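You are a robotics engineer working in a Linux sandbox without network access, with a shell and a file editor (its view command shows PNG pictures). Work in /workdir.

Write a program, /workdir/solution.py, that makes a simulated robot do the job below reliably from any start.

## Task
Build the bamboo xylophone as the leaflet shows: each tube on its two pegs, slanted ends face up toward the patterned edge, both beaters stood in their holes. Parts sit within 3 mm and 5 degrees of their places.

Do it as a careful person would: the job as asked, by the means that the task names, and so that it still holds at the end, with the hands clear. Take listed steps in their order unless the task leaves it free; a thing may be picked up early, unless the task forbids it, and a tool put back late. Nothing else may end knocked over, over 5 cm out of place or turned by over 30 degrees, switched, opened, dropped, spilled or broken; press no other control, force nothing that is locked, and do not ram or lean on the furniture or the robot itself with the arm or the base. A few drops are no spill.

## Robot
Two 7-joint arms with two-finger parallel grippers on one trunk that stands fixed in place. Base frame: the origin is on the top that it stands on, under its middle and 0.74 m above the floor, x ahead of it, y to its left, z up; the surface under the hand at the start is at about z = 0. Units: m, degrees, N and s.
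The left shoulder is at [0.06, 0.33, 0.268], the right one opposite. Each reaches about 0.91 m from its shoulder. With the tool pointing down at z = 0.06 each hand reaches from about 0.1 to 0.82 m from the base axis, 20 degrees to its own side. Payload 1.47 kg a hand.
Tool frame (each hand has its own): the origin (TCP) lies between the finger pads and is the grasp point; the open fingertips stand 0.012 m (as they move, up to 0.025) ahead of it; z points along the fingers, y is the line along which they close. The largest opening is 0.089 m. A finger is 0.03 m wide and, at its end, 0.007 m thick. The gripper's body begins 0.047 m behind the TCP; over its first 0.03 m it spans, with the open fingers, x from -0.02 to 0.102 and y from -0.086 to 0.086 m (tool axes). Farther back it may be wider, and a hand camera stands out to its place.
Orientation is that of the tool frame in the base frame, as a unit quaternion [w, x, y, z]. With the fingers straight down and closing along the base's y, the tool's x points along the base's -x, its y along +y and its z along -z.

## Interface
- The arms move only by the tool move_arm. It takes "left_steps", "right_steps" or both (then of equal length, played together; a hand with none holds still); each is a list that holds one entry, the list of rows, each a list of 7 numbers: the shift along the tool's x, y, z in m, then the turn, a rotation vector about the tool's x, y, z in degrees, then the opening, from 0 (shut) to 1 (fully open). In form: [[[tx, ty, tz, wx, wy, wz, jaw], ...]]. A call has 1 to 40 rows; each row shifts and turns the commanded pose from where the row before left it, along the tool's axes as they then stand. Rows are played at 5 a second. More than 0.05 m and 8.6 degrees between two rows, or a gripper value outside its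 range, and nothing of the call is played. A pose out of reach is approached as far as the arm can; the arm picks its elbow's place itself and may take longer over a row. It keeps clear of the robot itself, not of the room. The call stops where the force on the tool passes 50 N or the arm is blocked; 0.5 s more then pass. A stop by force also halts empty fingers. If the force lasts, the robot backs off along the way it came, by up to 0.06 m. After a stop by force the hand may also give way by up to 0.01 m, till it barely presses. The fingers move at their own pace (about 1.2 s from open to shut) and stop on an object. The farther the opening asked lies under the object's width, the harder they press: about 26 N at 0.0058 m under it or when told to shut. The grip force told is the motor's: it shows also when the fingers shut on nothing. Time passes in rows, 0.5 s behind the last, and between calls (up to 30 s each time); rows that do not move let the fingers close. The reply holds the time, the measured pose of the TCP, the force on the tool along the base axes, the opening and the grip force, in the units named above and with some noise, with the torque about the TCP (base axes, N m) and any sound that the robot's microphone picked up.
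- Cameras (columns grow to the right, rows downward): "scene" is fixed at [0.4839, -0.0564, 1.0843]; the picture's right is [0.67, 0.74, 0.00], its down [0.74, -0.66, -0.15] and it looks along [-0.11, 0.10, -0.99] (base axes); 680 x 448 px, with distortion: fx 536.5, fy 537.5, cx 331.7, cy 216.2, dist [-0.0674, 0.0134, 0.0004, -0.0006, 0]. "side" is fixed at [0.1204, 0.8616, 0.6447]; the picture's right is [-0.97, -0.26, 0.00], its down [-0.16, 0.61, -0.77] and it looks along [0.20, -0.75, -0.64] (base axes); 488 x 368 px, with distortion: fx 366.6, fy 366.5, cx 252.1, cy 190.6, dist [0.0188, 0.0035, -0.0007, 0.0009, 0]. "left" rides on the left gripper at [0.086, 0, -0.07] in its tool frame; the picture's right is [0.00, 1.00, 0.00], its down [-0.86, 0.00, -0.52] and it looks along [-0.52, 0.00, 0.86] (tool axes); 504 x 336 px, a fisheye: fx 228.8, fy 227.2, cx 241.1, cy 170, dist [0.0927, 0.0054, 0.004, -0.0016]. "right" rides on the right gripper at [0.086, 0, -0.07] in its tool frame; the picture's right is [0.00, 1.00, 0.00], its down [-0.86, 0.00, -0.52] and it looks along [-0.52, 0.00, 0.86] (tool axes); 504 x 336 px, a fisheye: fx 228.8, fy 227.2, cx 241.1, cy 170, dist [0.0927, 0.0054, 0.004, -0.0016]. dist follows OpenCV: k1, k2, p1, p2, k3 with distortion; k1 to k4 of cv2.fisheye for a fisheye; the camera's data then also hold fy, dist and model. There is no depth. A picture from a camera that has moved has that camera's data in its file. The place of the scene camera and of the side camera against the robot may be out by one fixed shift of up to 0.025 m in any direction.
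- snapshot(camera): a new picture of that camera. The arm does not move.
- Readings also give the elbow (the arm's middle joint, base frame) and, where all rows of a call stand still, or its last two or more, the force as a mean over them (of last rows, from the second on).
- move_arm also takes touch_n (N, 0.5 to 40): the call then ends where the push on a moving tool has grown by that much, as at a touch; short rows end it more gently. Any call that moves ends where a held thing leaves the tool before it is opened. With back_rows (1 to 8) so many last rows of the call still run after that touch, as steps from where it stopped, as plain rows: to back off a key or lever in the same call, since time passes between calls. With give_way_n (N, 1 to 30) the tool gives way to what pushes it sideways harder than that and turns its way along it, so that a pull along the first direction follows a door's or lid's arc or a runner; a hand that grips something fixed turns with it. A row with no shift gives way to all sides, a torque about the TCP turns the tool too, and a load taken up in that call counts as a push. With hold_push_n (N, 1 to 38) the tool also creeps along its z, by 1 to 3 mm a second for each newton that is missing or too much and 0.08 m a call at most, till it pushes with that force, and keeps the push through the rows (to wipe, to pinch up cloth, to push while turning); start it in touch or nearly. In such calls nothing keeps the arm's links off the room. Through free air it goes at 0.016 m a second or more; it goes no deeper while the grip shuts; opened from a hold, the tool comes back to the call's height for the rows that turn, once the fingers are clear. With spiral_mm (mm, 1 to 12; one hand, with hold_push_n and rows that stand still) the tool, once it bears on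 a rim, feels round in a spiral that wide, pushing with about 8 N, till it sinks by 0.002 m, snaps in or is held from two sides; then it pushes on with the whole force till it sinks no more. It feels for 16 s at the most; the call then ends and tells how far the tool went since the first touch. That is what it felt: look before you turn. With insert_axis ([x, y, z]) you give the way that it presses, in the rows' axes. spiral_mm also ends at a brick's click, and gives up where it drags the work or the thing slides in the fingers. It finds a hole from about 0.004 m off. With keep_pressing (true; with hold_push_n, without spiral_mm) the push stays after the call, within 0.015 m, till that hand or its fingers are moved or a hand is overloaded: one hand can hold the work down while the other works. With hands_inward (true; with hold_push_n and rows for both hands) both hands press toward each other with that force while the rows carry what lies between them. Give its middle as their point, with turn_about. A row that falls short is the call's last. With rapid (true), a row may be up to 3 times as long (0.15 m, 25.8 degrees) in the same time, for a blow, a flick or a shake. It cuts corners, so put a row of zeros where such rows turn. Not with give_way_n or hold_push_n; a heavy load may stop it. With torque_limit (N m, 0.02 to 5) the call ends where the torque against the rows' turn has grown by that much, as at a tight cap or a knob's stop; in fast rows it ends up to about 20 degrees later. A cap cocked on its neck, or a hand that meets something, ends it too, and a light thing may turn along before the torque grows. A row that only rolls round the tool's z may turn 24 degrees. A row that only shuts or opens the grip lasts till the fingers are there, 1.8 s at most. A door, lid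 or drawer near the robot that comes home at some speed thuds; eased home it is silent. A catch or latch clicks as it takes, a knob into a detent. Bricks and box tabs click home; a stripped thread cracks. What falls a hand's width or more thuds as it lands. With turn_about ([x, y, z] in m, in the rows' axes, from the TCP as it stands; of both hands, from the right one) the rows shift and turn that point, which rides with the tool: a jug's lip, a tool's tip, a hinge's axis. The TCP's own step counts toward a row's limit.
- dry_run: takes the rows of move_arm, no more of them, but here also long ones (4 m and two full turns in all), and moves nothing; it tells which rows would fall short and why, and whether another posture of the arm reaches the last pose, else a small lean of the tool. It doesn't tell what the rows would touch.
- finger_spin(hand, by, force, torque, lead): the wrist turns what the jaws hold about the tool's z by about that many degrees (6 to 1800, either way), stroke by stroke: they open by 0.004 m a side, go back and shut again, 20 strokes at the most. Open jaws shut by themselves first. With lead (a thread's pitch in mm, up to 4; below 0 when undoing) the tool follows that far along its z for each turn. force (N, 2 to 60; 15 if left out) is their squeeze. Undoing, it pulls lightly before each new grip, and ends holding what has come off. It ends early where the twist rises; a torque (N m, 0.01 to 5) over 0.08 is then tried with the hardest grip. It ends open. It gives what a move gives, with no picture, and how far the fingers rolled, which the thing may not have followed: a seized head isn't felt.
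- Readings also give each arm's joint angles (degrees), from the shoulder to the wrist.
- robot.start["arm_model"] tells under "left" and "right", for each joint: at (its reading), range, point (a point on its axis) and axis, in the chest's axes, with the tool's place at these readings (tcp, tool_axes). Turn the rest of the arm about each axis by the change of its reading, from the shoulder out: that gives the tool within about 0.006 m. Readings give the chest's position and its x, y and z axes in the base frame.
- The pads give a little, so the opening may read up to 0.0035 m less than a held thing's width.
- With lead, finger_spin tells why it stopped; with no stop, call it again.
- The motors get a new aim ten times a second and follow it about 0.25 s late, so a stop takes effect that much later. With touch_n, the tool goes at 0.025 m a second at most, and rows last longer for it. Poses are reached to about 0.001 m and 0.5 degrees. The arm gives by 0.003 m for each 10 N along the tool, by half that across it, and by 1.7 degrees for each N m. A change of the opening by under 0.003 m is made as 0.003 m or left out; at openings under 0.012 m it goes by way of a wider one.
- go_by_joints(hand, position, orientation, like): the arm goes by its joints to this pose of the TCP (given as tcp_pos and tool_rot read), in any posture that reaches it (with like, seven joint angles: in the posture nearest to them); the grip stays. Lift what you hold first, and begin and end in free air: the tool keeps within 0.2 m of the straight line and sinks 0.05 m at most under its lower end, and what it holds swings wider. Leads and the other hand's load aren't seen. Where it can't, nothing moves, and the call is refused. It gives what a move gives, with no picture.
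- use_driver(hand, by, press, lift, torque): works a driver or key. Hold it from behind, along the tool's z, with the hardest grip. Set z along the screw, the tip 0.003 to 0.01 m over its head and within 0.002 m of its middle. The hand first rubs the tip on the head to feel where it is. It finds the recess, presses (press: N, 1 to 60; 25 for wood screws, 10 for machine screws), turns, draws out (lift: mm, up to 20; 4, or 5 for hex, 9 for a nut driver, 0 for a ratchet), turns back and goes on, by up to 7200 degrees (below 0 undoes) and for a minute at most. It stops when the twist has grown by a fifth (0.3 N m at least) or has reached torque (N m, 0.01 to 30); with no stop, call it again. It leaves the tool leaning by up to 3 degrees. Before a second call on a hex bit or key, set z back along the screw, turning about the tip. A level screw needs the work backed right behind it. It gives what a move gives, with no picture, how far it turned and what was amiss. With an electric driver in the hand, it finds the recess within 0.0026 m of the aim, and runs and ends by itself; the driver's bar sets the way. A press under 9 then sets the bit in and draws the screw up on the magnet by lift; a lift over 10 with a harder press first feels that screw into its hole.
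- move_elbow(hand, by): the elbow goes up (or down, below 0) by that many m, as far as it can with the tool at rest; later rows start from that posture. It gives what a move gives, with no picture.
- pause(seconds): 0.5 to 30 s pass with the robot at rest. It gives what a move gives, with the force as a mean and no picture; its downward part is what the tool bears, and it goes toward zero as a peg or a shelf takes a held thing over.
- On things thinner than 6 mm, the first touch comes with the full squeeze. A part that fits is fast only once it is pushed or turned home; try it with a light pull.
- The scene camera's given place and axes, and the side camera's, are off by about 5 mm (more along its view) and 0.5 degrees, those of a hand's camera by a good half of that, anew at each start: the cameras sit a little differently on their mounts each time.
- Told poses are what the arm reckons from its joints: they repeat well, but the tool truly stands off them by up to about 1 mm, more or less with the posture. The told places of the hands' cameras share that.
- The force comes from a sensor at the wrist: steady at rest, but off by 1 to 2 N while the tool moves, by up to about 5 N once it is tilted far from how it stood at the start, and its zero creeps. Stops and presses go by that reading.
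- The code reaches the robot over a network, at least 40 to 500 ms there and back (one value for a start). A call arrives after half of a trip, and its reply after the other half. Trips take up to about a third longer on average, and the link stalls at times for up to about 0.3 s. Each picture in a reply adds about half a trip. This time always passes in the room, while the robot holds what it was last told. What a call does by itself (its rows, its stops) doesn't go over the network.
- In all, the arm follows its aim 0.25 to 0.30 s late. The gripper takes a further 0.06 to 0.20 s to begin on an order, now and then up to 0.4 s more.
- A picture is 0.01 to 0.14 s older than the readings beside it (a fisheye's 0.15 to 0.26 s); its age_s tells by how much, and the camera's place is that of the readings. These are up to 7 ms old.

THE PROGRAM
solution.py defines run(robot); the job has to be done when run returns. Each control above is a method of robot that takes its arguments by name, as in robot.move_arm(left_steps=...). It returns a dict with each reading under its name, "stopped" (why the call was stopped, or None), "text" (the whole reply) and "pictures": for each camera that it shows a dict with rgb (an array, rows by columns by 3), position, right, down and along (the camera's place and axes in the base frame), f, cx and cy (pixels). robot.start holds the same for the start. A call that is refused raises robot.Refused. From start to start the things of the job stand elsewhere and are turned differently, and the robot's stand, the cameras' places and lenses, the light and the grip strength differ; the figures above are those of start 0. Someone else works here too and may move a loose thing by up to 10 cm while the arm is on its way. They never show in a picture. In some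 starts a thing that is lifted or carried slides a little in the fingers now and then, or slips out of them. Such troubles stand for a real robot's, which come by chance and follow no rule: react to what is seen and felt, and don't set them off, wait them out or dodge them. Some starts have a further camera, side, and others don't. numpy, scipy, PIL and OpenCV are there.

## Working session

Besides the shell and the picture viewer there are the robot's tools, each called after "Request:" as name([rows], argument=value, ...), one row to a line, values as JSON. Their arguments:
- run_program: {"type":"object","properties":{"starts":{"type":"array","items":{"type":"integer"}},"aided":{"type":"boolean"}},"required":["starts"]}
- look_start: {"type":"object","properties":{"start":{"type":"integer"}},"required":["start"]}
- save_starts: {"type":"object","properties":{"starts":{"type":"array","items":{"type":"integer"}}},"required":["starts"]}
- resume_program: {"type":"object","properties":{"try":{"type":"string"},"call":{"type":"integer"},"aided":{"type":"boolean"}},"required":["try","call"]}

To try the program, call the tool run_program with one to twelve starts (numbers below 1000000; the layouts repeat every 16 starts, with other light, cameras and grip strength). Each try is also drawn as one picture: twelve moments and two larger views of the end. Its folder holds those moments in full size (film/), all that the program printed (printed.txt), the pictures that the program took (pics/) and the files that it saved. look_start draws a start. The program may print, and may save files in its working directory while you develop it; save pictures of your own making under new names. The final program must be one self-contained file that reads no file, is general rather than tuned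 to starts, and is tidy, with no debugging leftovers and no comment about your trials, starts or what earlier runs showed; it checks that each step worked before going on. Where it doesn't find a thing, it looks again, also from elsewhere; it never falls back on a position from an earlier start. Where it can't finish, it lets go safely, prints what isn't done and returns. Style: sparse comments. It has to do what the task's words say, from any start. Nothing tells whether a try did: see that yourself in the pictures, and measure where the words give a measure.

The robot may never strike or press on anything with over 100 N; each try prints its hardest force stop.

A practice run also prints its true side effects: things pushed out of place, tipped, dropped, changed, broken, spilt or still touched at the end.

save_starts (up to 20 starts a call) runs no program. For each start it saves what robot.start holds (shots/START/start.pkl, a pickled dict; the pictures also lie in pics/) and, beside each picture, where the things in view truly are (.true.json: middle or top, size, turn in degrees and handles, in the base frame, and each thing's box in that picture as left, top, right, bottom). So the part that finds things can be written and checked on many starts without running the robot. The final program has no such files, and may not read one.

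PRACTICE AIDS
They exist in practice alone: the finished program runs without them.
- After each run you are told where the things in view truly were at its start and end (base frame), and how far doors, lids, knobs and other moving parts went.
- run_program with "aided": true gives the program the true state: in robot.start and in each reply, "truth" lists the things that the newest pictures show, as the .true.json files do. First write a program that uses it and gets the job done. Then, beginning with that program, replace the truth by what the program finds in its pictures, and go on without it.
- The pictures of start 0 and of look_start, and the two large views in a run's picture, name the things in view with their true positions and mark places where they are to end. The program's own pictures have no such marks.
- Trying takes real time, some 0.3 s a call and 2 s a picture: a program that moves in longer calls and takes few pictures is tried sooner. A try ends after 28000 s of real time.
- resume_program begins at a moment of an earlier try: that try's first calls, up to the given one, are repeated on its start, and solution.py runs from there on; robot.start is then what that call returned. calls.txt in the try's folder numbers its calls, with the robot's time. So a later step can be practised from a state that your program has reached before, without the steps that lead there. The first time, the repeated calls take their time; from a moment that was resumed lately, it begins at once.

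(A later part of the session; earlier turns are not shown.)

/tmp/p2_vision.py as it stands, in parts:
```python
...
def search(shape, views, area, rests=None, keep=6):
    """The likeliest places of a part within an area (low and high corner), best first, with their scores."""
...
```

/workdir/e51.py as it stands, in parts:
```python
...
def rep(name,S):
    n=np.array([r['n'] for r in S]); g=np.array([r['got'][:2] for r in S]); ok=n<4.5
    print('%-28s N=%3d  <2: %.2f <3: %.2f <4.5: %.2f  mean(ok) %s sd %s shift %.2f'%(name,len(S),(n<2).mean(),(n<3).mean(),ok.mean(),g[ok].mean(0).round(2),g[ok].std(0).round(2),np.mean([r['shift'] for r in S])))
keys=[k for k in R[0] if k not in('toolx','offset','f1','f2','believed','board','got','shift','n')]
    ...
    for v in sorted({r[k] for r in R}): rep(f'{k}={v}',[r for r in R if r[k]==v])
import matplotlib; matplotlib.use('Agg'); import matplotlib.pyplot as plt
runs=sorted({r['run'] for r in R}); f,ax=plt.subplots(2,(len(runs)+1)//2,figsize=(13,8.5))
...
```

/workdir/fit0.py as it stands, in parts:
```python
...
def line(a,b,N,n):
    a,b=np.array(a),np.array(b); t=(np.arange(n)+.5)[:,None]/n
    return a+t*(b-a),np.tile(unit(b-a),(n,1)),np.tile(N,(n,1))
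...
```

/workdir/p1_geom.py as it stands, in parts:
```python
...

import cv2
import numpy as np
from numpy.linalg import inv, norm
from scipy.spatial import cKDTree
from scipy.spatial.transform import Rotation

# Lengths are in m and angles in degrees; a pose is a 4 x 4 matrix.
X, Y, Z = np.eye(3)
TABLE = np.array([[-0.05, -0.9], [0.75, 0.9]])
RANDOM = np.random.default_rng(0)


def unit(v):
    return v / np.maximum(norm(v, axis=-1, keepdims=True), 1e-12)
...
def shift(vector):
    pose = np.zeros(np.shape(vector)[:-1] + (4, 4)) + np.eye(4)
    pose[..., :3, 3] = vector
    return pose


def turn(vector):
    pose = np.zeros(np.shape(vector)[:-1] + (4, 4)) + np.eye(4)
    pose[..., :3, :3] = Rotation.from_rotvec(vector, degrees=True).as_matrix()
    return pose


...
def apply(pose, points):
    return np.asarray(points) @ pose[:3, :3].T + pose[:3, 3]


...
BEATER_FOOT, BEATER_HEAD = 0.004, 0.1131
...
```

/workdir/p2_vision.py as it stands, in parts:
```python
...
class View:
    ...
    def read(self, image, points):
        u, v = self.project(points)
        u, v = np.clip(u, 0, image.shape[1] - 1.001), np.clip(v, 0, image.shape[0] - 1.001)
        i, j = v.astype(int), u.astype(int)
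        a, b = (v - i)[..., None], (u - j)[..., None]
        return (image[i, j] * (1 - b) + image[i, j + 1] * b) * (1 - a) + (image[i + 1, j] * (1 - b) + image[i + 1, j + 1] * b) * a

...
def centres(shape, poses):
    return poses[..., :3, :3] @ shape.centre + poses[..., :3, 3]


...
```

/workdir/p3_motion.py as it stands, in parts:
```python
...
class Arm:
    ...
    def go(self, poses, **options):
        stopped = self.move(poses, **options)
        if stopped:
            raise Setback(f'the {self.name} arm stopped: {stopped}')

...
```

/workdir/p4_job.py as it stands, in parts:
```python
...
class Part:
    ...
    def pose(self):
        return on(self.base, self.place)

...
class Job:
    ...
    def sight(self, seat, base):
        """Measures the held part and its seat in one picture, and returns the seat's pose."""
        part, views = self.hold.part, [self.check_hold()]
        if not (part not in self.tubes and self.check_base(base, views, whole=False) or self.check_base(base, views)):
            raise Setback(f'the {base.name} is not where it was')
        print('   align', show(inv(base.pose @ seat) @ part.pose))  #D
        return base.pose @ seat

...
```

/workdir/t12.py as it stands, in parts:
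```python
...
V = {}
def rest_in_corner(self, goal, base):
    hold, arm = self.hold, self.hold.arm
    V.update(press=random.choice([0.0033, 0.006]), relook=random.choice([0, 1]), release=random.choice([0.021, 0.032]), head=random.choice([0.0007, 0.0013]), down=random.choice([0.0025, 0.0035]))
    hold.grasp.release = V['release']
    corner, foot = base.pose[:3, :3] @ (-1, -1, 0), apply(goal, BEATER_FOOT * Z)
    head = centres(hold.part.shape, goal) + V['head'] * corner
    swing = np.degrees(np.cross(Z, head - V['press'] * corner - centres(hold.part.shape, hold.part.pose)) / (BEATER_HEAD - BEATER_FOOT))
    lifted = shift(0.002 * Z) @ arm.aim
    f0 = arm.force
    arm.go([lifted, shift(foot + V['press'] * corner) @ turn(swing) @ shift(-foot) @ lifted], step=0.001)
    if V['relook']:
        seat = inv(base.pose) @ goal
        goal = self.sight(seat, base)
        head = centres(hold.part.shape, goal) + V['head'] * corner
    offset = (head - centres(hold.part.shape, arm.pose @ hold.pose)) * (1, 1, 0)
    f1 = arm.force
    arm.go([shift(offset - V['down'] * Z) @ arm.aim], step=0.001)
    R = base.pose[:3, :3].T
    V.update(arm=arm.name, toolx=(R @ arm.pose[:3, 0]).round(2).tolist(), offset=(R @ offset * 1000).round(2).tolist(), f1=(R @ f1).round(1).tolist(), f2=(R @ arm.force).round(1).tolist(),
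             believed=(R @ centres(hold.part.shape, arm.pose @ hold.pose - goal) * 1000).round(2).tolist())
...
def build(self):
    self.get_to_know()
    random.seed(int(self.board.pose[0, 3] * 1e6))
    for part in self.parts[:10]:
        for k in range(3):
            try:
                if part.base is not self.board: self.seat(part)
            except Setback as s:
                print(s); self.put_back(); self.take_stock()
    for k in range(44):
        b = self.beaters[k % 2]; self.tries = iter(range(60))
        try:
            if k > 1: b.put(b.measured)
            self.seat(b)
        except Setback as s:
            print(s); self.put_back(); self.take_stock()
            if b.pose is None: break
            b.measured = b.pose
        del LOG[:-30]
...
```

```bash
cd /workdir && python3 - <<'EOF'
s=open('e51.py').read().split('import matplotlib')[0]
s+='''import cv2
runs=sorted({r['run'] for r in R}); im=np.full((800,400*((len(runs)+1)//2),3),255,np.uint8)
K=keys[0]; vs=sorted({r[K] for r in R}); C=[(255,0,0),(0,0,255),(0,150,0),(200,0,200)]
for i,run in enumerate(runs):
    ox,oy=200+400*(i//2),200+400*(i%2)
    for k in range(-12,13,3):
        cv2.line(im,(ox+15*k,oy-180),(ox+15*k,oy+180),(220,)*3 if k else (120,)*3); cv2.line(im,(ox-180,oy+15*k),(ox+180,oy+15*k),(220,)*3 if k else (120,)*3)
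    for r in R:
        if r['run']==run:
            p=(int(ox+15*r['got'][0]),int(oy-15*r['got'][1])); cv2.drawMarker(im,p,C[vs.index(r[K])],cv2.MARKER_TILTED_CROSS if r['name'][-1]=='1' else cv2.MARKER_SQUARE,7)
    cv2.putText(im,run[4:]+str([r['toolx'][:2] for r in R if r['run']==run][-2:]),(ox-190,oy-186),0,0.42,(0,0,0))
cv2.imwrite('v/o.png',im)
'''
open('e51.py','w').write(s)
EOF
python3 e51.py 037 >/dev/null; grep -a RESULT runs/037_start33/dev.txt | sed "s/.*RESULT//; s/'//g; s/: /=/g" | head -24 | cut -c1-260
```

```text
 {press=0.006, relook=1, release=0.021, head=0.0007, down=0.0035, arm=left, toolx=[-0.71, -0.7, 0.07], offset=[-0.61, -0.83, 0.0], f1=[0.6, 1.4, -0.4], f2=[1.2, 1.4, 3.8], believed=[-1.05, -0.66, 0.19], name=beater 1, board=[294.52, 70.63, -0.27, -167.56], got
 {press=0.0033, relook=1, release=0.032, head=0.0013, down=0.0025, arm=left, toolx=[-0.01, -1.0, 0.01], offset=[-1.07, -1.24, -0.0], f1=[2.2, 1.0, -0.3], f2=[2.2, 1.5, 0.8], believed=[-1.38, -2.02, 0.15], name=beater 2, board=[293.87, 71.01, 0.0, -167.7], got=
 {press=0.0033, relook=1, release=0.032, head=0.0013, down=0.0025, arm=left, toolx=[-0.0, 1.0, -0.02], offset=[-0.84, 0.33, -0.0], f1=[1.2, 1.4, -0.4], f2=[2.6, 0.7, 0.6], believed=[-1.39, -1.14, -0.08], name=beater 1, board=[294.66, 69.79, -0.01, -167.56], go
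 {press=0.006, relook=1, release=0.021, head=0.0013, down=0.0035, arm=left, toolx=[-0.7, 0.71, -0.01], offset=[-1.69, -2.61, 0.0], f1=[2.4, 2.0, 0.1], f2=[2.5, 3.0, 1.6], believed=[-1.48, -0.46, 0.15], name=beater 2, board=[296.17, 73.49, -0.01, -166.9], got=[
 {press=0.006, relook=1, release=0.032, head=0.0013, down=0.0035, arm=left, toolx=[-0.7, 0.71, 0.01], offset=[-1.66, -1.78, -0.0], f1=[1.9, 2.1, -0.2], f2=[2.6, 2.3, 1.9], believed=[-1.51, -1.11, 0.2], name=beater 1, board=[296.74, 74.56, -0.0, -166.41], got=[
 {press=0.0033, relook=0, release=0.021, head=0.0013, down=0.0035, arm=left, toolx=[-1.0, -0.0, 0.0], offset=[0.06, -0.98, 0.0], f1=[1.4, 1.4, -0.3], f2=[1.1, 1.3, 2.8], believed=[-1.56, -0.99, 0.31], name=beater 2, board=[296.22, 74.81, -0.12, -166.5], got=[-
 {press=0.006, relook=1, release=0.021, head=0.0007, down=0.0025, arm=left, toolx=[-1.0, 0.0, 0.05], offset=[-0.43, -2.35, 0.0], f1=[0.9, 2.5, -0.2], f2=[1.1, 2.4, 1.3], believed=[-1.38, -0.34, 0.11], name=beater 1, board=[296.47, 77.11, -0.12, -165.69], got=[
 {press=0.006, relook=0, release=0.021, head=0.0007, down=0.0025, arm=left, toolx=[-0.0, -1.0, 0.01], offset=[-0.92, 0.03, -0.0], f1=[3.1, 1.1, 0.6], f2=[3.4, 0.2, 1.9], believed=[-0.91, -0.59, 0.32], name=beater 2, board=[296.82, 77.73, -0.02, -165.81], got=[
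 {press=0.006, relook=0, release=0.021, head=0.0013, down=0.0025, arm=left, toolx=[-1.0, -0.0, 0.04], offset=[-0.98, -0.69, 0.0], f1=[1.5, 1.8, -0.0], f2=[1.2, 2.5, 1.8], believed=[-2.15, -1.56, 0.29], name=beater 1, board=[300.92, 79.84, -0.17, -165.25], got=
 {press=0.0033, relook=0, release=0.032, head=0.0013, down=0.0035, arm=right, toolx=[0.01, -1.0, -0.01], offset=[-1.27, -0.45, -0.0], f1=[1.2, -0.1, 1.3], f2=[2.0, -0.3, 2.9], believed=[-0.91, -1.49, 0.45], name=beater 2, board=[296.33, 80.07, -0.01, -165.44],
 {press=0.0033, relook=1, release=0.021, head=0.0013, down=0.0025, arm=right, toolx=[-0.0, 1.0, 0.0], offset=[-1.1, -0.7, 0.0], f1=[2.0, -0.4, 0.3], f2=[2.0, -0.8, 1.6], believed=[-1.37, -1.53, 0.11], name=beater 1, board=[298.24, 80.78, -0.0, -164.92], got=[-
 {press=0.006, relook=1, release=0.032, head=0.0007, down=0.0035, arm=right, toolx=[-0.7, -0.71, 0.04], offset=[-3.37, -0.08, -0.0], f1=[-0.5, -0.2, 0.4], f2=[1.4, -1.8, 3.1], believed=[-0.47, -1.35, 0.03], name=beater 2, board=[300.0, 82.43, -0.07, -165.64], 
 {press=0.0033, relook=0, release=0.021, head=0.0007, down=0.0035, arm=right, toolx=[-0.71, -0.71, 0.03], offset=[-0.28, -0.24, -0.0], f1=[-0.6, -0.3, 0.6], f2=[-0.3, -0.1, 3.3], believed=[-1.03, -1.15, 0.29], name=beater 1, board=[297.79, 80.59, -0.12, -165.0
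 {press=0.0033, relook=1, release=0.021, head=0.0013, down=0.0025, arm=right, toolx=[-0.7, -0.71, 0.04], offset=[-0.02, -0.04, -0.0], f1=[-0.1, -0.6, 0.5], f2=[0.0, -0.7, 1.6], believed=[-1.39, -1.34, 0.49], name=beater 2, board=[297.45, 81.5, -0.0, -165.32], 
 {press=0.0033, relook=1, release=0.021, head=0.0007, down=0.0035, arm=right, toolx=[-1.0, 0.0, 0.03], offset=[-0.88, -1.23, -0.0], f1=[-0.5, 1.2, 0.2], f2=[-0.6, 1.8, 3.1], believed=[-1.39, -0.3, 0.13], name=beater 1, board=[297.86, 81.34, -0.06, -165.07], go
 {press=0.0033, relook=0, release=0.021, head=0.0007, down=0.0035, arm=right, toolx=[-0.71, -0.7, 0.02], offset=[-0.56, -0.81, -0.0], f1=[-0.6, 0.7, 0.7], f2=[-0.8, 0.6, 2.6], believed=[-1.05, -0.91, 0.39], name=beater 2, board=[296.96, 81.27, -0.06, -165.38],
 {press=0.0033, relook=0, release=0.032, head=0.0007, down=0.0035, arm=right, toolx=[-0.0, 1.0, -0.02], offset=[-0.53, -0.86, 0.0], f1=[0.6, -0.1, 1.1], f2=[0.8, 0.2, 3.4], believed=[-0.9, -1.21, 0.03], name=beater 1, board=[298.52, 81.04, -0.0, -164.93], got=
 {press=0.0033, relook=0, release=0.021, head=0.0007, down=0.0035, arm=right, toolx=[-0.71, -0.71, 0.03], offset=[-0.88, -0.61, 0.0], f1=[-0.6, -0.2, 0.9], f2=[-0.6, 0.2, 3.1], believed=[-0.94, -0.97, 0.26], name=beater 2, board=[297.58, 80.75, 0.0, -164.98], 
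 {press=0.0033, relook=0, release=0.032, head=0.0007, down=0.0035, arm=right, toolx=[-0.71, 0.71, 0.0], offset=[-1.42, -1.03, 0.0], f1=[0.0, 1.2, 0.4], f2=[0.3, 1.6, 3.0], believed=[-1.7, -1.17, 0.08], name=beater 1, board=[298.1, 82.67, -0.01, -164.87], got=[
 {press=0.006, relook=1, release=0.021, head=0.0007, down=0.0025, arm=right, toolx=[-0.7, -0.71, 0.04], offset=[-2.7, -0.92, -0.0], f1=[-1.6, -0.0, 0.8], f2=[-0.6, 0.2, 2.2], believed=[-0.35, -1.43, -0.13], name=beater 2, board=[300.56, 82.32, 0.02, -164.55], 
 {press=0.006, relook=1, release=0.032, head=0.0007, down=0.0025, arm=right, toolx=[-0.01, 1.0, -0.05], offset=[-0.42, 1.02, 0.0], f1=[0.9, -0.4, 0.9], f2=[1.1, -1.0, 2.1], believed=[-0.78, -1.26, -0.01], name=beater 1, board=[298.38, 82.37, 0.02, -164.57], go
 {press=0.006, relook=1, release=0.021, head=0.0007, down=0.0025, arm=right, toolx=[-0.71, -0.7, 0.08], offset=[0.17, -0.09, -0.0], f1=[-0.4, -0.4, 0.6], f2=[-0.8, -0.3, 1.8], believed=[-0.73, -0.51, 0.21], name=beater 2, board=[292.79, 79.93, 0.02, -164.39], 
 {press=0.0033, relook=0, release=0.021, head=0.0013, down=0.0025, arm=right, toolx=[-0.71, 0.71, 0.0], offset=[-0.51, -0.57, -0.0], f1=[-0.1, 1.0, 1.0], f2=[-0.7, 0.9, 2.1], believed=[-1.2, -1.33, -0.03], name=beater 1, board=[299.25, 83.01, -0.0, -163.99], g
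 {press=0.006, relook=1, release=0.021, head=0.0013, down=0.0035, arm=right, toolx=[-0.71, 0.71, -0.03], offset=[-1.55, -1.27, -0.0], f1=[-0.0, 1.0, 1.1], f2=[0.6, 1.5, 3.2], believed=[-1.14, -1.49, -0.39], name=beater 2, board=[299.12, 83.72, 0.05, -163.96], 
```

View /workdir/v/o.png

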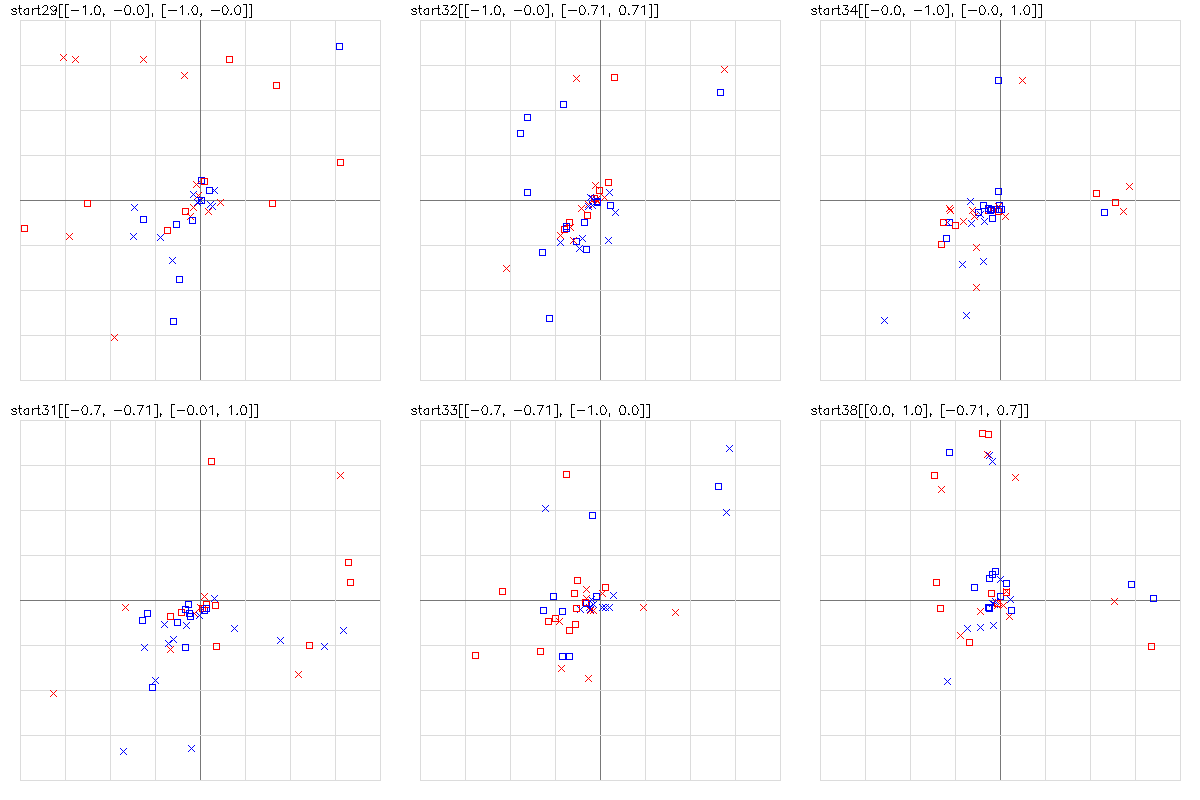

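```bash
cd /workdir && python3 - <<'EOF'
s=open('t12.py').read()
a=s.index("    V.update(press="); b=s.index("    R = base.pose[:3, :3].T")
s=s[:a]+'''    V.update(mode=random.choice([(0, 0), (1.3, 1.3), (2.2, 1.1), (2.2, 1.8)]), relook=random.choice([0, 1]))
    press, h = np.array(V['mode']) / 1000
    corner, seat, shape = base.pose[:3, :3] @ (-1, -1, 0), inv(base.pose) @ goal, hold.part.shape
    def swung(pose, foot, head, move):
        swing = np.degrees(np.cross(Z, head - move - centres(shape, pose @ hold.pose)) / (BEATER_HEAD - BEATER_FOOT))
        return shift(foot + move) @ turn(swing) @ shift(-foot) @ pose
    lifted = shift(0.002 * Z) @ arm.aim
    arm.go([lifted, swung(lifted, apply(goal, BEATER_FOOT * Z), centres(shape, goal) + h * corner, press * corner)], step=0.001)
    if V['relook']:
        goal = self.sight(seat, base)
    head = centres(shape, goal) + h * corner
    offset = (head - centres(shape, arm.pose @ hold.pose)) * (1, 1, 0)
    f1 = arm.force
    arm.go([shift(-0.0035 * Z) @ swung(arm.pose, apply(goal, BEATER_FOOT * Z), head, 0 * Z) @ inv(arm.pose) @ arm.aim], step=0.001)
'''+s[b:]
s=s.replace("range(44)","range(40)")
open('t12.py','w').write(s)
EOF
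cat p1_geom.py p2_vision.py p3_motion.py p4_job.py t12.py p5_dev.py > solution.py; python3 -c "import ast;ast.parse(open('solution.py').read())"
```

```text
(no output)
```

Request:
run_program(starts=[31,32,33,34,29,38], aided=true)

```text
start 31: the program ran to its end; ended at 2401 s after 1873 calls; force stops 0; side effects: none; picture: runs/038_start31/film.png
truly, at the start (base frame, m): xylophone board middle [0.298, 0.049, 0.009], turned -2.0 degrees; trestle middle [0.364, -0.325, 0.07], turned -92.0 degrees; beater middle [0.37, -0.201, 0.063], turned -92.0 degrees; trestle middle [0.412, -0.327, 0.07], turned -92.0 degrees; beater middle [0.418, -0.202, 0.063], turned -92.0 degrees; pink banded bamboo tube middle [0.327, 0.356, 0.009], turned -73.0 degrees; purple banded bamboo tube middle [0.195, -0.244, 0.009], turned 178.0 degrees; blue banded bamboo tube middle [0.318, 0.236, 0.009], turned -86.0 degrees; teal banded bamboo tube middle [0.338, 0.48, 0.009], turned 12.0 degrees; green banded bamboo tube middle [0.356, -0.123, 0.009], turned 73.0 degrees; yellow banded bamboo tube middle [0.362, 0.188, 0.009], turned -86.0 degrees; orange banded bamboo tube middle [0.41, 0.444, 0.009], turned -1.0 degrees; red banded bamboo tube middle [0.284, 0.287, 0.009], turned -90.0 degrees; lantern leaflet middle [0.551, -0.38, 0.133], turned 90.0 degrees; trestle stand middle [0.389, -0.313, 0.009], turned -92.0 degrees; xylophone leaflet middle [0.566, 0.371, 0.133], turned -91.0 degrees
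truly, at the end (base frame, m): xylophone board middle [0.298, 0.049, 0.009], turned -2.0 degrees; trestle middle [0.301, 0.089, 0.07], turned 5.0 degrees; beater middle [0.17, 0.077, 0.063], turned -47.0 degrees; trestle middle [0.299, 0.01, 0.07], turned -9.0 degrees; beater middle [0.17, 0.024, 0.063], turned -39.0 degrees; pink banded bamboo tube middle [0.201, 0.053, 0.066], turned -2.0 degrees; purple banded bamboo tube middle [0.229, 0.052, 0.074], turned -2.0 degrees; blue banded bamboo tube middle [0.257, 0.051, 0.082], turned -2.0 degrees; teal banded bamboo tube middle [0.285, 0.05, 0.09], turned -2.0 degrees; green banded bamboo tube middle [0.313, 0.05, 0.098], turned -2.0 degrees; yellow banded bamboo tube middle [0.34, 0.049, 0.106], turned -2.0 degrees; orange banded bamboo tube middle [0.368, 0.048, 0.114], turned -2.0 degrees; red banded bamboo tube middle [0.397, 0.047, 0.122], turned -2.0 degrees
The xylophone is built.
cpu 160 pics 30

start 32: the program ran to its end; ended at 2619 s after 1852 calls; force stops 0; side effects: none; picture: runs/038_start32/film.png
truly, at the start (base frame, m): xylophone board middle [0.464, -0.017, 0.009], turned -174.0 degrees; trestle middle [0.354, -0.297, 0.07], turned -86.0 degrees; beater middle [0.347, -0.172, 0.063], turned -86.0 degrees; trestle middle [0.402, -0.293, 0.07], turned -86.0 degrees; beater middle [0.395, -0.169, 0.063], turned -86.0 degrees; pink banded bamboo tube middle [0.368, 0.17, 0.009], turned 101.0 degrees; purple banded bamboo tube middle [0.216, -0.312, 0.009], turned 117.0 degrees; blue banded bamboo tube middle [0.171, 0.168, 0.009], turned -79.0 degrees; teal banded bamboo tube middle [0.29, 0.495, 0.009], turned -128.0 degrees; green banded bamboo tube middle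 [0.226, -0.169, 0.009], turned -143.0 degrees; yellow banded bamboo tube middle [0.166, -0.011, 0.009], turned -128.0 degrees; orange banded bamboo tube middle [0.313, 0.368, 0.009], turned -98.0 degrees; red banded bamboo tube middle [0.319, 0.316, 0.009], turned -87.0 degrees; lantern leaflet middle [0.551, -0.38, 0.133], turned 90.0 degrees; grooved post middle [0.715, 0.175, 0.073], turned 90.0 degrees; grooved post middle [0.715, 0.215, 0.073], turned 90.0 degrees
truly, at the end (base frame, m): xylophone board middle [0.465, -0.016, 0.009], turned -174.0 degrees; trestle middle [0.459, 0.024, 0.07], turned 180.0 degrees; beater middle [0.59, 0.025, 0.063], turned -83.0 degrees; trestle middle [0.468, -0.055, 0.07], turned -167.0 degrees; beater middle [0.598, -0.025, 0.063], turned -86.0 degrees; pink banded bamboo tube middle [0.562, -0.004, 0.066], turned -174.0 degrees; purple banded bamboo tube middle [0.536, -0.008, 0.074], turned -174.0 degrees; blue banded bamboo tube middle [0.508, -0.011, 0.082], turned -174.0 degrees; teal banded bamboo tube middle [0.48, -0.015, 0.09], turned -174.0 degrees; green banded bamboo tube middle [0.452, -0.017, 0.098], turned -173.0 degrees; yellow banded bamboo tube middle [0.424, -0.021, 0.106], turned -174.0 degrees; orange banded bamboo tube middle [0.396, -0.024, 0.114], turned -174.0 degrees; red banded bamboo tube middle [0.368, -0.027, 0.122], turned -173.0 degrees
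The xylophone is built.
cpu 164 pics 30

start 33: the program ran to its end; ended at 2346 s after 1939 calls; force stops 0; side effects: none; picture: runs/038_start33/film.png
truly, at the start (base frame, m): xylophone board middle [0.294, 0.071, 0.009], turned -168.0 degrees; trestle middle [0.333, -0.25, 0.07], turned -91.0 degrees; beater middle [0.337, -0.125, 0.063], turned -91.0 degrees; trestle middle [0.381, -0.251, 0.07], turned -91.0 degrees; beater middle [0.385, -0.126, 0.063], turned -91.0 degrees; pink banded bamboo tube middle [0.224, 0.576, 0.009], turned -109.0 degrees; purple banded bamboo tube middle [0.202, -0.208, 0.009], turned 152.0 degrees; blue banded bamboo tube middle [0.257, 0.286, 0.009], turned -96.0 degrees; teal banded bamboo tube middle [0.29, 0.483, 0.009], turned -91.0 degrees; green banded bamboo tube middle [0.074, -0.149, 0.009], turned 131.0 degrees; yellow banded bamboo tube middle [0.292, 0.222, 0.009], turned -85.0 degrees; orange banded bamboo tube middle [0.273, 0.403, 0.009], turned -99.0 degrees; red banded bamboo tube middle [0.295, 0.336, 0.009], turned -95.0 degrees; lantern leaflet middle [0.551, -0.33, 0.133], turned 90.0 degrees; trestle stand middle [0.357, -0.237, 0.009], turned -91.0 degrees; grooved post middle [0.715, 0.225, 0.073], turned 90.0 degrees
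truly, at the end (base frame, m): xylophone board middle [0.295, 0.073, 0.009], turned -167.0 degrees; trestle middle [0.285, 0.111, 0.07], turned -174.0 degrees; beater middle [0.415, 0.127, 0.063], turned -77.0 degrees; trestle middle [0.302, 0.033, 0.07], turned -161.0 degrees; beater middle [0.43, 0.073, 0.063], turned -94.0 degrees; pink banded bamboo tube middle [0.391, 0.094, 0.066], turned -167.0 degrees; purple banded bamboo tube middle [0.363, 0.088, 0.074], turned -167.0 degrees; blue banded bamboo tube middle [0.336, 0.082, 0.082], turned -168.0 degrees; teal banded bamboo tube middle [0.309, 0.076, 0.09], turned -167.0 degrees; green banded bamboo tube middle [0.282, 0.07, 0.098], turned -167.0 degrees; yellow banded bamboo tube middle [0.255, 0.064, 0.106], turned -167.0 degrees; orange banded bamboo tube middle [0.228, 0.057, 0.114], turned -167.0 degrees; red banded bamboo tube middle [0.2, 0.051, 0.122], turned -167.0 degrees
the teal tube is not where it was
The xylophone is built.
cpu 175 pics 30

start 34: the program ran to its end; ended at 2620 s after 1924 calls; force stops 0; side effects: none; picture: runs/038_start34/film.png
truly, at the start (base frame, m): xylophone board middle [0.437, -0.004, 0.009], turned 23.0 degrees; trestle middle [0.348, -0.346, 0.07], turned -79.0 degrees; beater middle [0.326, -0.223, 0.063], turned -79.0 degrees; trestle middle [0.395, -0.337, 0.07], turned -79.0 degrees; beater middle [0.373, -0.214, 0.063], turned -79.0 degrees; pink banded bamboo tube middle [0.264, 0.336, 0.009], turned -90.0 degrees; purple banded bamboo tube middle [0.145, -0.162, 0.009], turned 172.0 degrees; blue banded bamboo tube middle [0.173, 0.168, 0.009], turned -98.0 degrees; teal banded bamboo tube middle [0.236, 0.506, 0.009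], turned -42.0 degrees; green banded bamboo tube middle [0.252, -0.307, 0.009], turned -172.0 degrees; yellow banded bamboo tube middle [0.186, 0.006, 0.009], turned -53.0 degrees; orange banded bamboo tube middle [0.315, 0.394, 0.009], turned -85.0 degrees; red banded bamboo tube middle [0.327, 0.279, 0.009], turned -88.0 degrees; lantern leaflet middle [0.551, -0.38, 0.133], turned 90.0 degrees; trestle stand middle [0.369, -0.328, 0.009], turned -79.0 degrees; top frame middle [0.78, -0.35, 0.018], turned 90.0 degrees
truly, at the end (base frame, m): xylophone board middle [0.437, -0.004, 0.009], turned 23.0 degrees; trestle middle [0.423, 0.032, 0.07], turned 30.0 degrees; beater middle [0.31, -0.033, 0.063], turned -66.0 degrees; trestle middle [0.454, -0.041, 0.07], turned 16.0 degrees; beater middle [0.33, -0.078, 0.063], turned -66.0 degrees; pink banded bamboo tube middle [0.347, -0.043, 0.066], turned 22.0 degrees; purple banded bamboo tube middle [0.373, -0.032, 0.074], turned 23.0 degrees; blue banded bamboo tube middle [0.399, -0.021, 0.082], turned 23.0 degrees; teal banded bamboo tube middle [0.423, -0.01, 0.09], turned 23.0 degrees; green banded bamboo tube middle [0.45, 0.001, 0.098], turned 23.0 degrees; yellow banded bamboo tube middle [0.475, 0.012, 0.106], turned 23.0 degrees; orange banded bamboo tube middle [0.5, 0.023, 0.114], turned 23.0 degrees; red banded bamboo tube middle [0.526, 0.034, 0.122], turned 23.0 degrees
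the purple tube is not where it was
The xylophone is built.
cpu 176 pics 30

start 29: the program ran to its end; ended at 2974 s after 1879 calls; force stops 0; side effects: none; picture: runs/038_start29/film.png
truly, at the start (base frame, m): xylophone board middle [0.382, 0.105, 0.009], turned -96.0 degrees; trestle middle [0.341, -0.251, 0.07], turned -78.0 degrees; beater middle [0.317, -0.129, 0.063], turned -78.0 degrees; trestle middle [0.388, -0.241, 0.07], turned -78.0 degrees; beater middle [0.364, -0.119, 0.063], turned -78.0 degrees; pink banded bamboo tube middle [0.253, 0.431, 0.009], turned -85.0 degrees; purple banded bamboo tube middle [0.183, 0.151, 0.009], turned 51.0 degrees; blue banded bamboo tube middle [0.33, 0.329, 0.009], turned -90.0 degrees; teal banded bamboo tube middle [0.33, 0.603, 0.009], turned -85.0 degrees; green banded bamboo tube middle [0.208, -0.141, 0.009], turned 2.0 degrees; yellow banded bamboo tube middle [0.309, 0.293, 0.009], turned -90.0 degrees; orange banded bamboo tube middle [0.299, 0.503, 0.009], turned -83.0 degrees; red banded bamboo tube middle [0.318, 0.373, 0.009], turned -95.0 degrees; lantern leaflet middle [0.551, -0.28, 0.133], turned 90.0 degrees; trestle stand middle [0.362, -0.233, 0.009], turned -78.0 degrees; xylophone leaflet middle [0.559, 0.48, 0.133], turned -90.0 degrees
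truly, at the end (base frame, m): xylophone board middle [0.381, 0.106, 0.009], turned -96.0 degrees; trestle middle [0.342, 0.109, 0.07], turned -103.0 degrees; beater middle [0.423, 0.229, 0.063], turned -51.0 degrees; trestle middle [0.421, 0.101, 0.07], turned -89.0 degrees; beater middle [0.369, 0.236, 0.063], turned -51.0 degrees; pink banded bamboo tube middle [0.392, 0.204, 0.066], turned -96.0 degrees; purple banded bamboo tube middle [0.389, 0.176, 0.074], turned -96.0 degrees; blue banded bamboo tube middle [0.385, 0.149, 0.082], turned -96.0 degrees; teal banded bamboo tube middle [0.384, 0.12, 0.09], turned -96.0 degrees; green banded bamboo tube middle [0.38, 0.093, 0.098], turned -96.0 degrees; yellow banded bamboo tube middle [0.378, 0.065, 0.106], turned -96.0 degrees; orange banded bamboo tube middle [0.375, 0.038, 0.114], turned -96.0 degrees; red banded bamboo tube middle [0.372, 0.01, 0.122], turned -96.0 degrees
The xylophone is built.
cpu 169 pics 30

start 38: the program ran to its end; ended at 3134 s after 1937 calls; force stops 0; side effects: none; picture: runs/038_start38/film.png
truly, at the start (base frame, m): xylophone board middle [0.377, 0.101, 0.009], turned -82.0 degrees; trestle middle [0.356, -0.26, 0.07], turned -84.0 degrees; beater middle [0.344, -0.136, 0.063], turned -84.0 degrees; trestle middle [0.404, -0.255, 0.07], turned -84.0 degrees; beater middle [0.392, -0.131, 0.063], turned -84.0 degrees; pink banded bamboo tube middle [0.209, 0.291, 0.009], turned -54.0 degrees; purple banded bamboo tube middle [0.194, -0.027, 0.009], turned 24.0 degrees; blue banded bamboo tube middle [0.539, 0.035, 0.009], turned 158.0 degrees; teal banded bamboo tube middle [0.198, 0.568, 0.009], turned -62.0 degrees; green banded bamboo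 tube middle [0.113, -0.175, 0.009], turned 101.0 degrees; yellow banded bamboo tube middle [0.168, 0.137, 0.009], turned 11.0 degrees; orange banded bamboo tube middle [0.355, 0.449, 0.009], turned -74.0 degrees; red banded bamboo tube middle [0.284, 0.37, 0.009], turned -87.0 degrees; trestle stand middle [0.378, -0.244, 0.009], turned -84.0 degrees; lantern leaflet middle [0.551, -0.28, 0.133], turned 90.0 degrees; xylophone leaflet middle [0.559, 0.48, 0.133], turned -90.0 degrees
truly, at the end (base frame, m): xylophone board middle [0.377, 0.101, 0.009], turned -82.0 degrees; trestle middle [0.338, 0.094, 0.07], turned -88.0 degrees; beater middle [0.338, 0.225, 0.063], turned -37.0 degrees; trestle middle [0.416, 0.105, 0.07], turned -75.0 degrees; beater middle [0.381, 0.23, 0.063], turned -67.0 degrees; pink banded bamboo tube middle [0.363, 0.198, 0.066], turned -81.0 degrees; purple banded bamboo tube middle [0.367, 0.17, 0.074], turned -81.0 degrees; blue banded bamboo tube middle [0.371, 0.142, 0.082], turned -81.0 degrees; teal banded bamboo tube middle [0.374, 0.115, 0.09], turned -82.0 degrees; green banded bamboo tube middle [0.379, 0.088, 0.098], turned -82.0 degrees; yellow banded bamboo tube middle [0.383, 0.059, 0.106], turned -82.0 degrees; orange banded bamboo tube middle [0.388, 0.032, 0.114], turned -82.0 degrees; red banded bamboo tube middle [0.391, 0.004, 0.122], turned -82.0 degrees
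the beater 2 is not where it was
the beater 1 leans
the beater 2 leans
the left arm stopped: stopped in row 4 (left hand): the force on the tool changed by as much as was asked; the commanded pose now lies on the row's li
the beater 1 leans
The xylophone is built.
cpu 178 pics 30
```

```bash
cd /workdir && cat >> e51.py <<'EOF'
if len(keys)>1:
    for v in sorted({(r[keys[0]],r[keys[1]]) for r in R}): rep(str(v),[r for r in R if (r[keys[0]],r[keys[1]])==v])
EOF
python3 e51.py 038
```

```text
mode=(0, 0)                  N= 62  <2: 0.29 <3: 0.32 <4.5: 0.40  mean(ok) [ 0.13 -0.39] sd [1.05 1.69] shift 0.71
mode=(1.3, 1.3)              N= 51  <2: 0.25 <3: 0.39 <4.5: 0.65  mean(ok) [-1.64 -0.55] sd [1.14 1.83] shift 0.71
mode=(2.2, 1.1)              N= 68  <2: 0.34 <3: 0.43 <4.5: 0.65  mean(ok) [-0.97 -1.18] sd [1.26 1.41] shift 0.80
mode=(2.2, 1.8)              N= 57  <2: 0.09 <3: 0.21 <4.5: 0.61  mean(ok) [-1.86 -1.92] sd [1.16 1.22] shift 0.79
relook=0                     N=119  <2: 0.29 <3: 0.39 <4.5: 0.58  mean(ok) [-1.06 -0.82] sd [1.32 1.65] shift 0.67
relook=1                     N=119  <2: 0.20 <3: 0.29 <4.5: 0.57  mean(ok) [-1.26 -1.33] sd [1.4  1.58] shift 0.85
arm=left                     N=116  <2: 0.22 <3: 0.33 <4.5: 0.59  mean(ok) [-1.24 -1.07] sd [1.26 1.84] shift 0.92
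arm=right                    N=122  <2: 0.28 <3: 0.35 <4.5: 0.57  mean(ok) [-1.08 -1.07] sd [1.46 1.41] shift 0.60
name=beater 1                N=120  <2: 0.23 <3: 0.28 <4.5: 0.53  mean(ok) [-1.05 -1.21] sd [1.39 1.7 ] shift 0.77
name=beater 2                N=118  <2: 0.26 <3: 0.40 <4.5: 0.62  mean(ok) [-1.25 -0.95] sd [1.34 1.58] shift 0.75
run=038_start29              N= 40  <2: 0.25 <3: 0.40 <4.5: 0.65  mean(ok) [-1.1  -1.13] sd [1.34 1.64] shift 0.91
run=038_start31              N= 40  <2: 0.20 <3: 0.23 <4.5: 0.47  mean(ok) [-1.07 -1.64] sd [1.43 1.23] shift 0.69
run=038_start32              N= 40  <2: 0.17 <3: 0.23 <4.5: 0.53  mean(ok) [-1.38 -1.51] sd [1.34 1.57] shift 0.47
run=038_start33              N= 40  <2: 0.47 <3: 0.57 <4.5: 0.70  mean(ok) [-0.93 -0.68] sd [1.19 1.32] shift 0.93
run=038_start34              N= 40  <2: 0.23 <3: 0.33 <4.5: 0.55  mean(ok) [-1.24 -1.07] sd [1.73 1.16] shift 0.80
run=038_start38              N= 38  <2: 0.16 <3: 0.29 <4.5: 0.55  mean(ok) [-1.3  -0.58] sd [1.06 2.38] shift 0.74
((0, 0), 0)                  N= 33  <2: 0.33 <3: 0.39 <4.5: 0.42  mean(ok) [0.23 0.19] sd [0.64 1.6 ] shift 0.55
((0, 0), 1)                  N= 29  <2: 0.24 <3: 0.24 <4.5: 0.38  mean(ok) [ 0.01 -1.13] sd [1.4  1.51] shift 0.89
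((1.3, 1.3), 0)              N= 30  <2: 0.27 <3: 0.43 <4.5: 0.63  mean(ok) [-1.69 -0.29] sd [1.07 1.68] shift 0.70
((1.3, 1.3), 1)              N= 21  <2: 0.24 <3: 0.33 <4.5: 0.67  mean(ok) [-1.56 -0.9 ] sd [1.23 1.95] shift 0.72
((2.2, 1.1), 0)              N= 30  <2: 0.43 <3: 0.47 <4.5: 0.70  mean(ok) [-0.74 -1.11] sd [1.19 1.47] shift 0.73
((2.2, 1.1), 1)              N= 38  <2: 0.26 <3: 0.39 <4.5: 0.61  mean(ok) [-1.18 -1.24] sd [1.28 1.35] shift 0.86
((2.2, 1.8), 0)              N= 26  <2: 0.12 <3: 0.27 <4.5: 0.58  mean(ok) [-1.89 -2.03] sd [1.13 0.82] shift 0.71
((2.2, 1.8), 1)              N= 31  <2: 0.06 <3: 0.16 <4.5: 0.65  mean(ok) [-1.84 -1.83] sd [1.18 1.45] shift 0.87
```

```bash
cd /workdir && cat >> e51.py <<'EOF'
if 'press' in keys:
    for v in sorted({(r['press'],r['relook'],r['head']) for r in R}): rep(str(v),[r for r in R if (r['press'],r['relook'],r['head'])==v])
    for v in sorted({(r['press'],r['release']) for r in R}): rep(str(v),[r for r in R if (r['press'],r['release'])==v])
for v in range(4):
    rep('tool axis %d'%(45*v),[r for r in R if round(np.degrees(np.arctan2(r['toolx'][1],r['toolx'][0]))/45)%4==v] or R)
EOF
python3 e51.py 037 | tail -n 20; python3 e51.py 038 | tail -n 4; grep -a -B14 "beater 2 is not where it was" runs/038_start38/dev.txt | cut -c1-230
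```

```text
(0.0033, 0)                  N= 68  <2: 0.40 <3: 0.47 <4.5: 0.69  mean(ok) [-1.08 -0.96] sd [1.41 1.41] shift 1.32
(0.0033, 1)                  N= 69  <2: 0.61 <3: 0.70 <4.5: 0.78  mean(ok) [-0.66 -0.72] sd [1.08 0.99] shift 1.03
(0.006, 0)                   N= 62  <2: 0.35 <3: 0.42 <4.5: 0.53  mean(ok) [-0.82 -0.67] sd [1.35 1.22] shift 1.56
(0.006, 1)                   N= 61  <2: 0.48 <3: 0.54 <4.5: 0.72  mean(ok) [-1.04 -0.65] sd [1.36 0.9 ] shift 2.65
(0.0033, 0, 0.0007)          N= 30  <2: 0.53 <3: 0.57 <4.5: 0.73  mean(ok) [-0.77 -0.48] sd [1.58 1.08] shift 1.09
(0.0033, 0, 0.0013)          N= 38  <2: 0.29 <3: 0.39 <4.5: 0.66  mean(ok) [-1.36 -1.38] sd [1.17 1.53] shift 1.50
(0.0033, 1, 0.0007)          N= 33  <2: 0.64 <3: 0.73 <4.5: 0.82  mean(ok) [-0.62 -1.02] sd [1.01 1.  ] shift 1.22
(0.0033, 1, 0.0013)          N= 36  <2: 0.58 <3: 0.67 <4.5: 0.75  mean(ok) [-0.7  -0.42] sd [1.15 0.89] shift 0.86
(0.006, 0, 0.0007)           N= 31  <2: 0.39 <3: 0.42 <4.5: 0.48  mean(ok) [-0.91 -0.22] sd [1.04 1.05] shift 1.24
(0.006, 0, 0.0013)           N= 31  <2: 0.32 <3: 0.42 <4.5: 0.58  mean(ok) [-0.74 -1.04] sd [1.56 1.22] shift 1.89
(0.006, 1, 0.0007)           N= 30  <2: 0.50 <3: 0.57 <4.5: 0.63  mean(ok) [-0.76 -0.41] sd [1.08 0.74] shift 2.89
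(0.006, 1, 0.0013)           N= 31  <2: 0.45 <3: 0.52 <4.5: 0.81  mean(ok) [-1.26 -0.84] sd [1.5  0.97] shift 2.41
(0.0033, 0.021)              N= 77  <2: 0.52 <3: 0.60 <4.5: 0.74  mean(ok) [-0.8  -0.82] sd [1.18 1.08] shift 1.10
(0.0033, 0.032)              N= 60  <2: 0.48 <3: 0.57 <4.5: 0.73  mean(ok) [-0.92 -0.84] sd [1.36 1.36] shift 1.27
(0.006, 0.021)               N= 70  <2: 0.46 <3: 0.54 <4.5: 0.69  mean(ok) [-0.84 -0.71] sd [1.35 1.03] shift 1.95
(0.006, 0.032)               N= 53  <2: 0.36 <3: 0.40 <4.5: 0.55  mean(ok) [-1.12 -0.57] sd [1.36 1.07] shift 2.30
tool axis 0                  N= 43  <2: 0.49 <3: 0.53 <4.5: 0.60  mean(ok) [-0.4  -0.29] sd [1.41 0.86] shift 1.41
tool axis 45                 N= 77  <2: 0.30 <3: 0.43 <4.5: 0.65  mean(ok) [-1.39 -1.16] sd [1.23 1.35] shift 1.59
tool axis 90                 N= 64  <2: 0.55 <3: 0.58 <4.5: 0.72  mean(ok) [-0.75 -0.53] sd [1.28 1.16] shift 1.04
tool axis 135                N= 76  <2: 0.54 <3: 0.61 <4.5: 0.74  mean(ok) [-0.8 -0.8] sd [1.21 0.89] shift 2.23
tool axis 0                  N= 36  <2: 0.31 <3: 0.36 <4.5: 0.64  mean(ok) [-1.14 -1.06] sd [1.36 1.53] shift 0.73
tool axis 45                 N= 50  <2: 0.22 <3: 0.28 <4.5: 0.54  mean(ok) [-1.37 -1.25] sd [1.52 1.47] shift 0.96
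tool axis 90                 N= 69  <2: 0.17 <3: 0.32 <4.5: 0.54  mean(ok) [-0.78 -0.92] sd [1.09 2.16] shift 0.71
tool axis 135                N= 83  <2: 0.30 <3: 0.39 <4.5: 0.60  mean(ok) [-1.33 -1.1 ] sd [1.41 1.28] shift 0.68
   align [ 0.53 -0.54 20.    0.32 -0.33 -0.01]
   down 0.0 0.0 [ 0.01 -0.38  0.89] [-0.2  0.5  0.4] stopped in row 13 (left hand): the force on the tool changed by as much as was a
   felt 4.7193166778713085 4.0
   [pic 35 c1151 t=1909]   held [-0.03  0.08 -0.   -0.01 -0.34  0.01] [0.  0.8 0. ] 0.0156
   is at [ 2.11 -1.25  0.2   0.32 -0.56 -0.26]
   [pic 36 c1154 t=1913]   held [ 0.03  0.02 -0.   -0.01 -0.43  0.01] [0.  0.8 0. ] 0.0156
   base board [-3.29 -0.24  0.11 -0.04  0.03 -0.01] [0.83 0.12 0.  ]
   align [ 1.44 -3.51  2.22 -0.2  -0.17 -0.88]
   [pic 37 c1159 t=1921]   base board [ 0.    0.55 -0.1   0.05 -0.02  0.01] [0.78 0.   0.  ]
   RESULT {'mode': (2.2, 1.1), 'relook': 1, 'arm': 'left', 'toolx': [-1.0, 0.0, -0.03], 'offset': [-3.13, -0.64, -0.0], 'f1': [0.3, 0.7, 0.1], 'f2': [-0.4, 1.3, 2.3], 'believed': [-0.62, -1.18, -0.18], 'name': 'beater 1', 'board':
== beater 2 743.2 1921.0
   options 66 376
   plan True left [  -0.    -0.    18.2 -135.     0.  -180. ] 0.03 [  19.69  -28.79   -2.17  119.69    2.62   94.19 -154.  ] [  19.84  -31.09    0.88  157.16    0.57   53.92 -151.61] height 0.17
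   [pic 30 c1167 t=1936]   check beater 2 [ 0.   -0.   -0.    0.16  4.34  2.6 ] [0.56 0.11 0.  ] [ 3.31 -8.23 -0.46]
the beater 2 is not where it was
```

View /workdir/v/o.png

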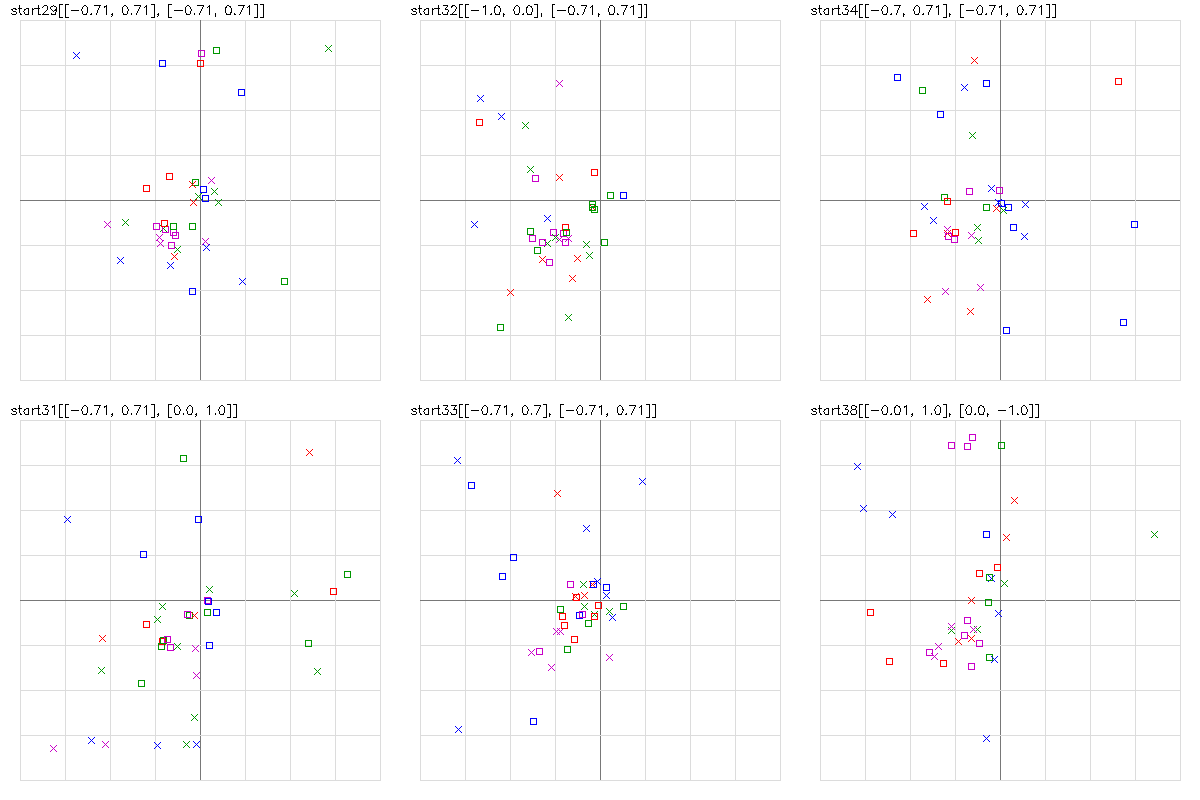

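```bash
cd /workdir && cat > e52.py <<'EOF'
import sys,glob,re,numpy as np
rows=[]
for d in sorted(glob.glob('runs/037*/dev.txt')):
    res={}; last=None; want=None
    for l in open(d):
        if 'RESULT' in l: r=eval(l.split('RESULT')[1]); res[r['name']]=r; last=r
        if l.startswith('== beater'): want='beater '+l.split()[2]
        m=re.search(r'check (beater \d) \[.*\] \[.*\] \[(.*)\]',l)
        if m and want==m[1] and want in res and last['name']!=want:
            rows.append((last['press'],np.linalg.norm(res[want]['got'][:2]),np.linalg.norm(np.array(m[2].split(),float)))); want=None
rows=np.array(rows)
for p in (0.0033,0.006):
    s=rows[(rows[:,0]==p)&(rows[:,1]<3.5)]; print(p,len(s),np.sort(s[:,2]).round(1)[::-1][:25])
EOF
python3 e52.py; grep -a -n -A3 -B12 "beater 2 does not go" runs/037_start29/dev.txt | cut -c1-200 | head -40
```

```text
0.0033 78 [7.9 4.9 2.7 2.4 2.1 2.1 2.  2.  1.9 1.8 1.7 1.7 1.6 1.5 1.5 1.5 1.5 1.5
 1.4 1.4 1.4 1.4 1.2 1.2 1.1]
0.006 66 [8.6 8.3 6.3 5.1 4.5 4.  3.2 2.9 2.9 2.8 2.7 2.6 2.6 2.4 2.4 2.3 2.2 2.1
 1.9 1.9 1.9 1.8 1.8 1.6 1.5]
910-   [pic 65 c1479 t=2374]   held [ 0.01 -0.03 -0.    0.04 -0.49 -0.04] [0.58 0.8  0.5 ] 0.016
911-   is at [ 1.64  0.85 13.79 -0.11 -0.14  0.57]
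912-   [pic 66 c1482 t=2378]   held [-0.02 -0.1  -0.    0.01  0.58 -0.01] [0.47 0.8  0.62] 0.016
913-   base board [ 0.   -0.49  0.09  0.01  0.    0.  ] [0.69 0.   0.  ]
914-   align [ 2.62  0.26 28.9  -0.15  0.04 -0.18]
915-   [pic 67 c1485 t=2382]   held [ 0.    0.08 -0.    0.01  0.25 -0.01] [0.58 0.8  0.62] 0.016
916-   base board [ 0.    0.17 -0.03  0.01 -0.   -0.  ] [0.65 0.   0.  ]
917-   align [ 0.11 -0.43 20.04 -0.16  0.23 -0.35]
918-   down -0.0013 0.0013 [ 0.2  -0.28 13.65] [ 0.  -0.4  1.4] stopped in row 5 (left hand): the force on the tool changed by as much as was as
919-   felt 17.611932258379873 17.611932258379873
920-   [pic 68 c1489 t=2388]   held [ 0.03  0.11  0.   -0.02 -1.05  0.02] [0.6  0.8  0.62] 0.016
921-   is at [ 0.37  1.42 13.66  0.3  -1.    0.55]
922:the beater 2 does not go into its seat
923-   [pic 69 c1492 t=2392]   held [-0.02 -0.25  0.    0.16  0.75 -0.14] [0.58 0.8  0.62] 0.016
924-   [pic 70 c1496 t=2396]   held [-0.01  0.05 -0.   -0.01  0.22  0.01] [0.67 0.8  0.62] 0.016
925-   laid [ -0.61  -0.16 -13.54  -0.06   0.41  -0.1 ] [0.4 0.1 1. ]
```

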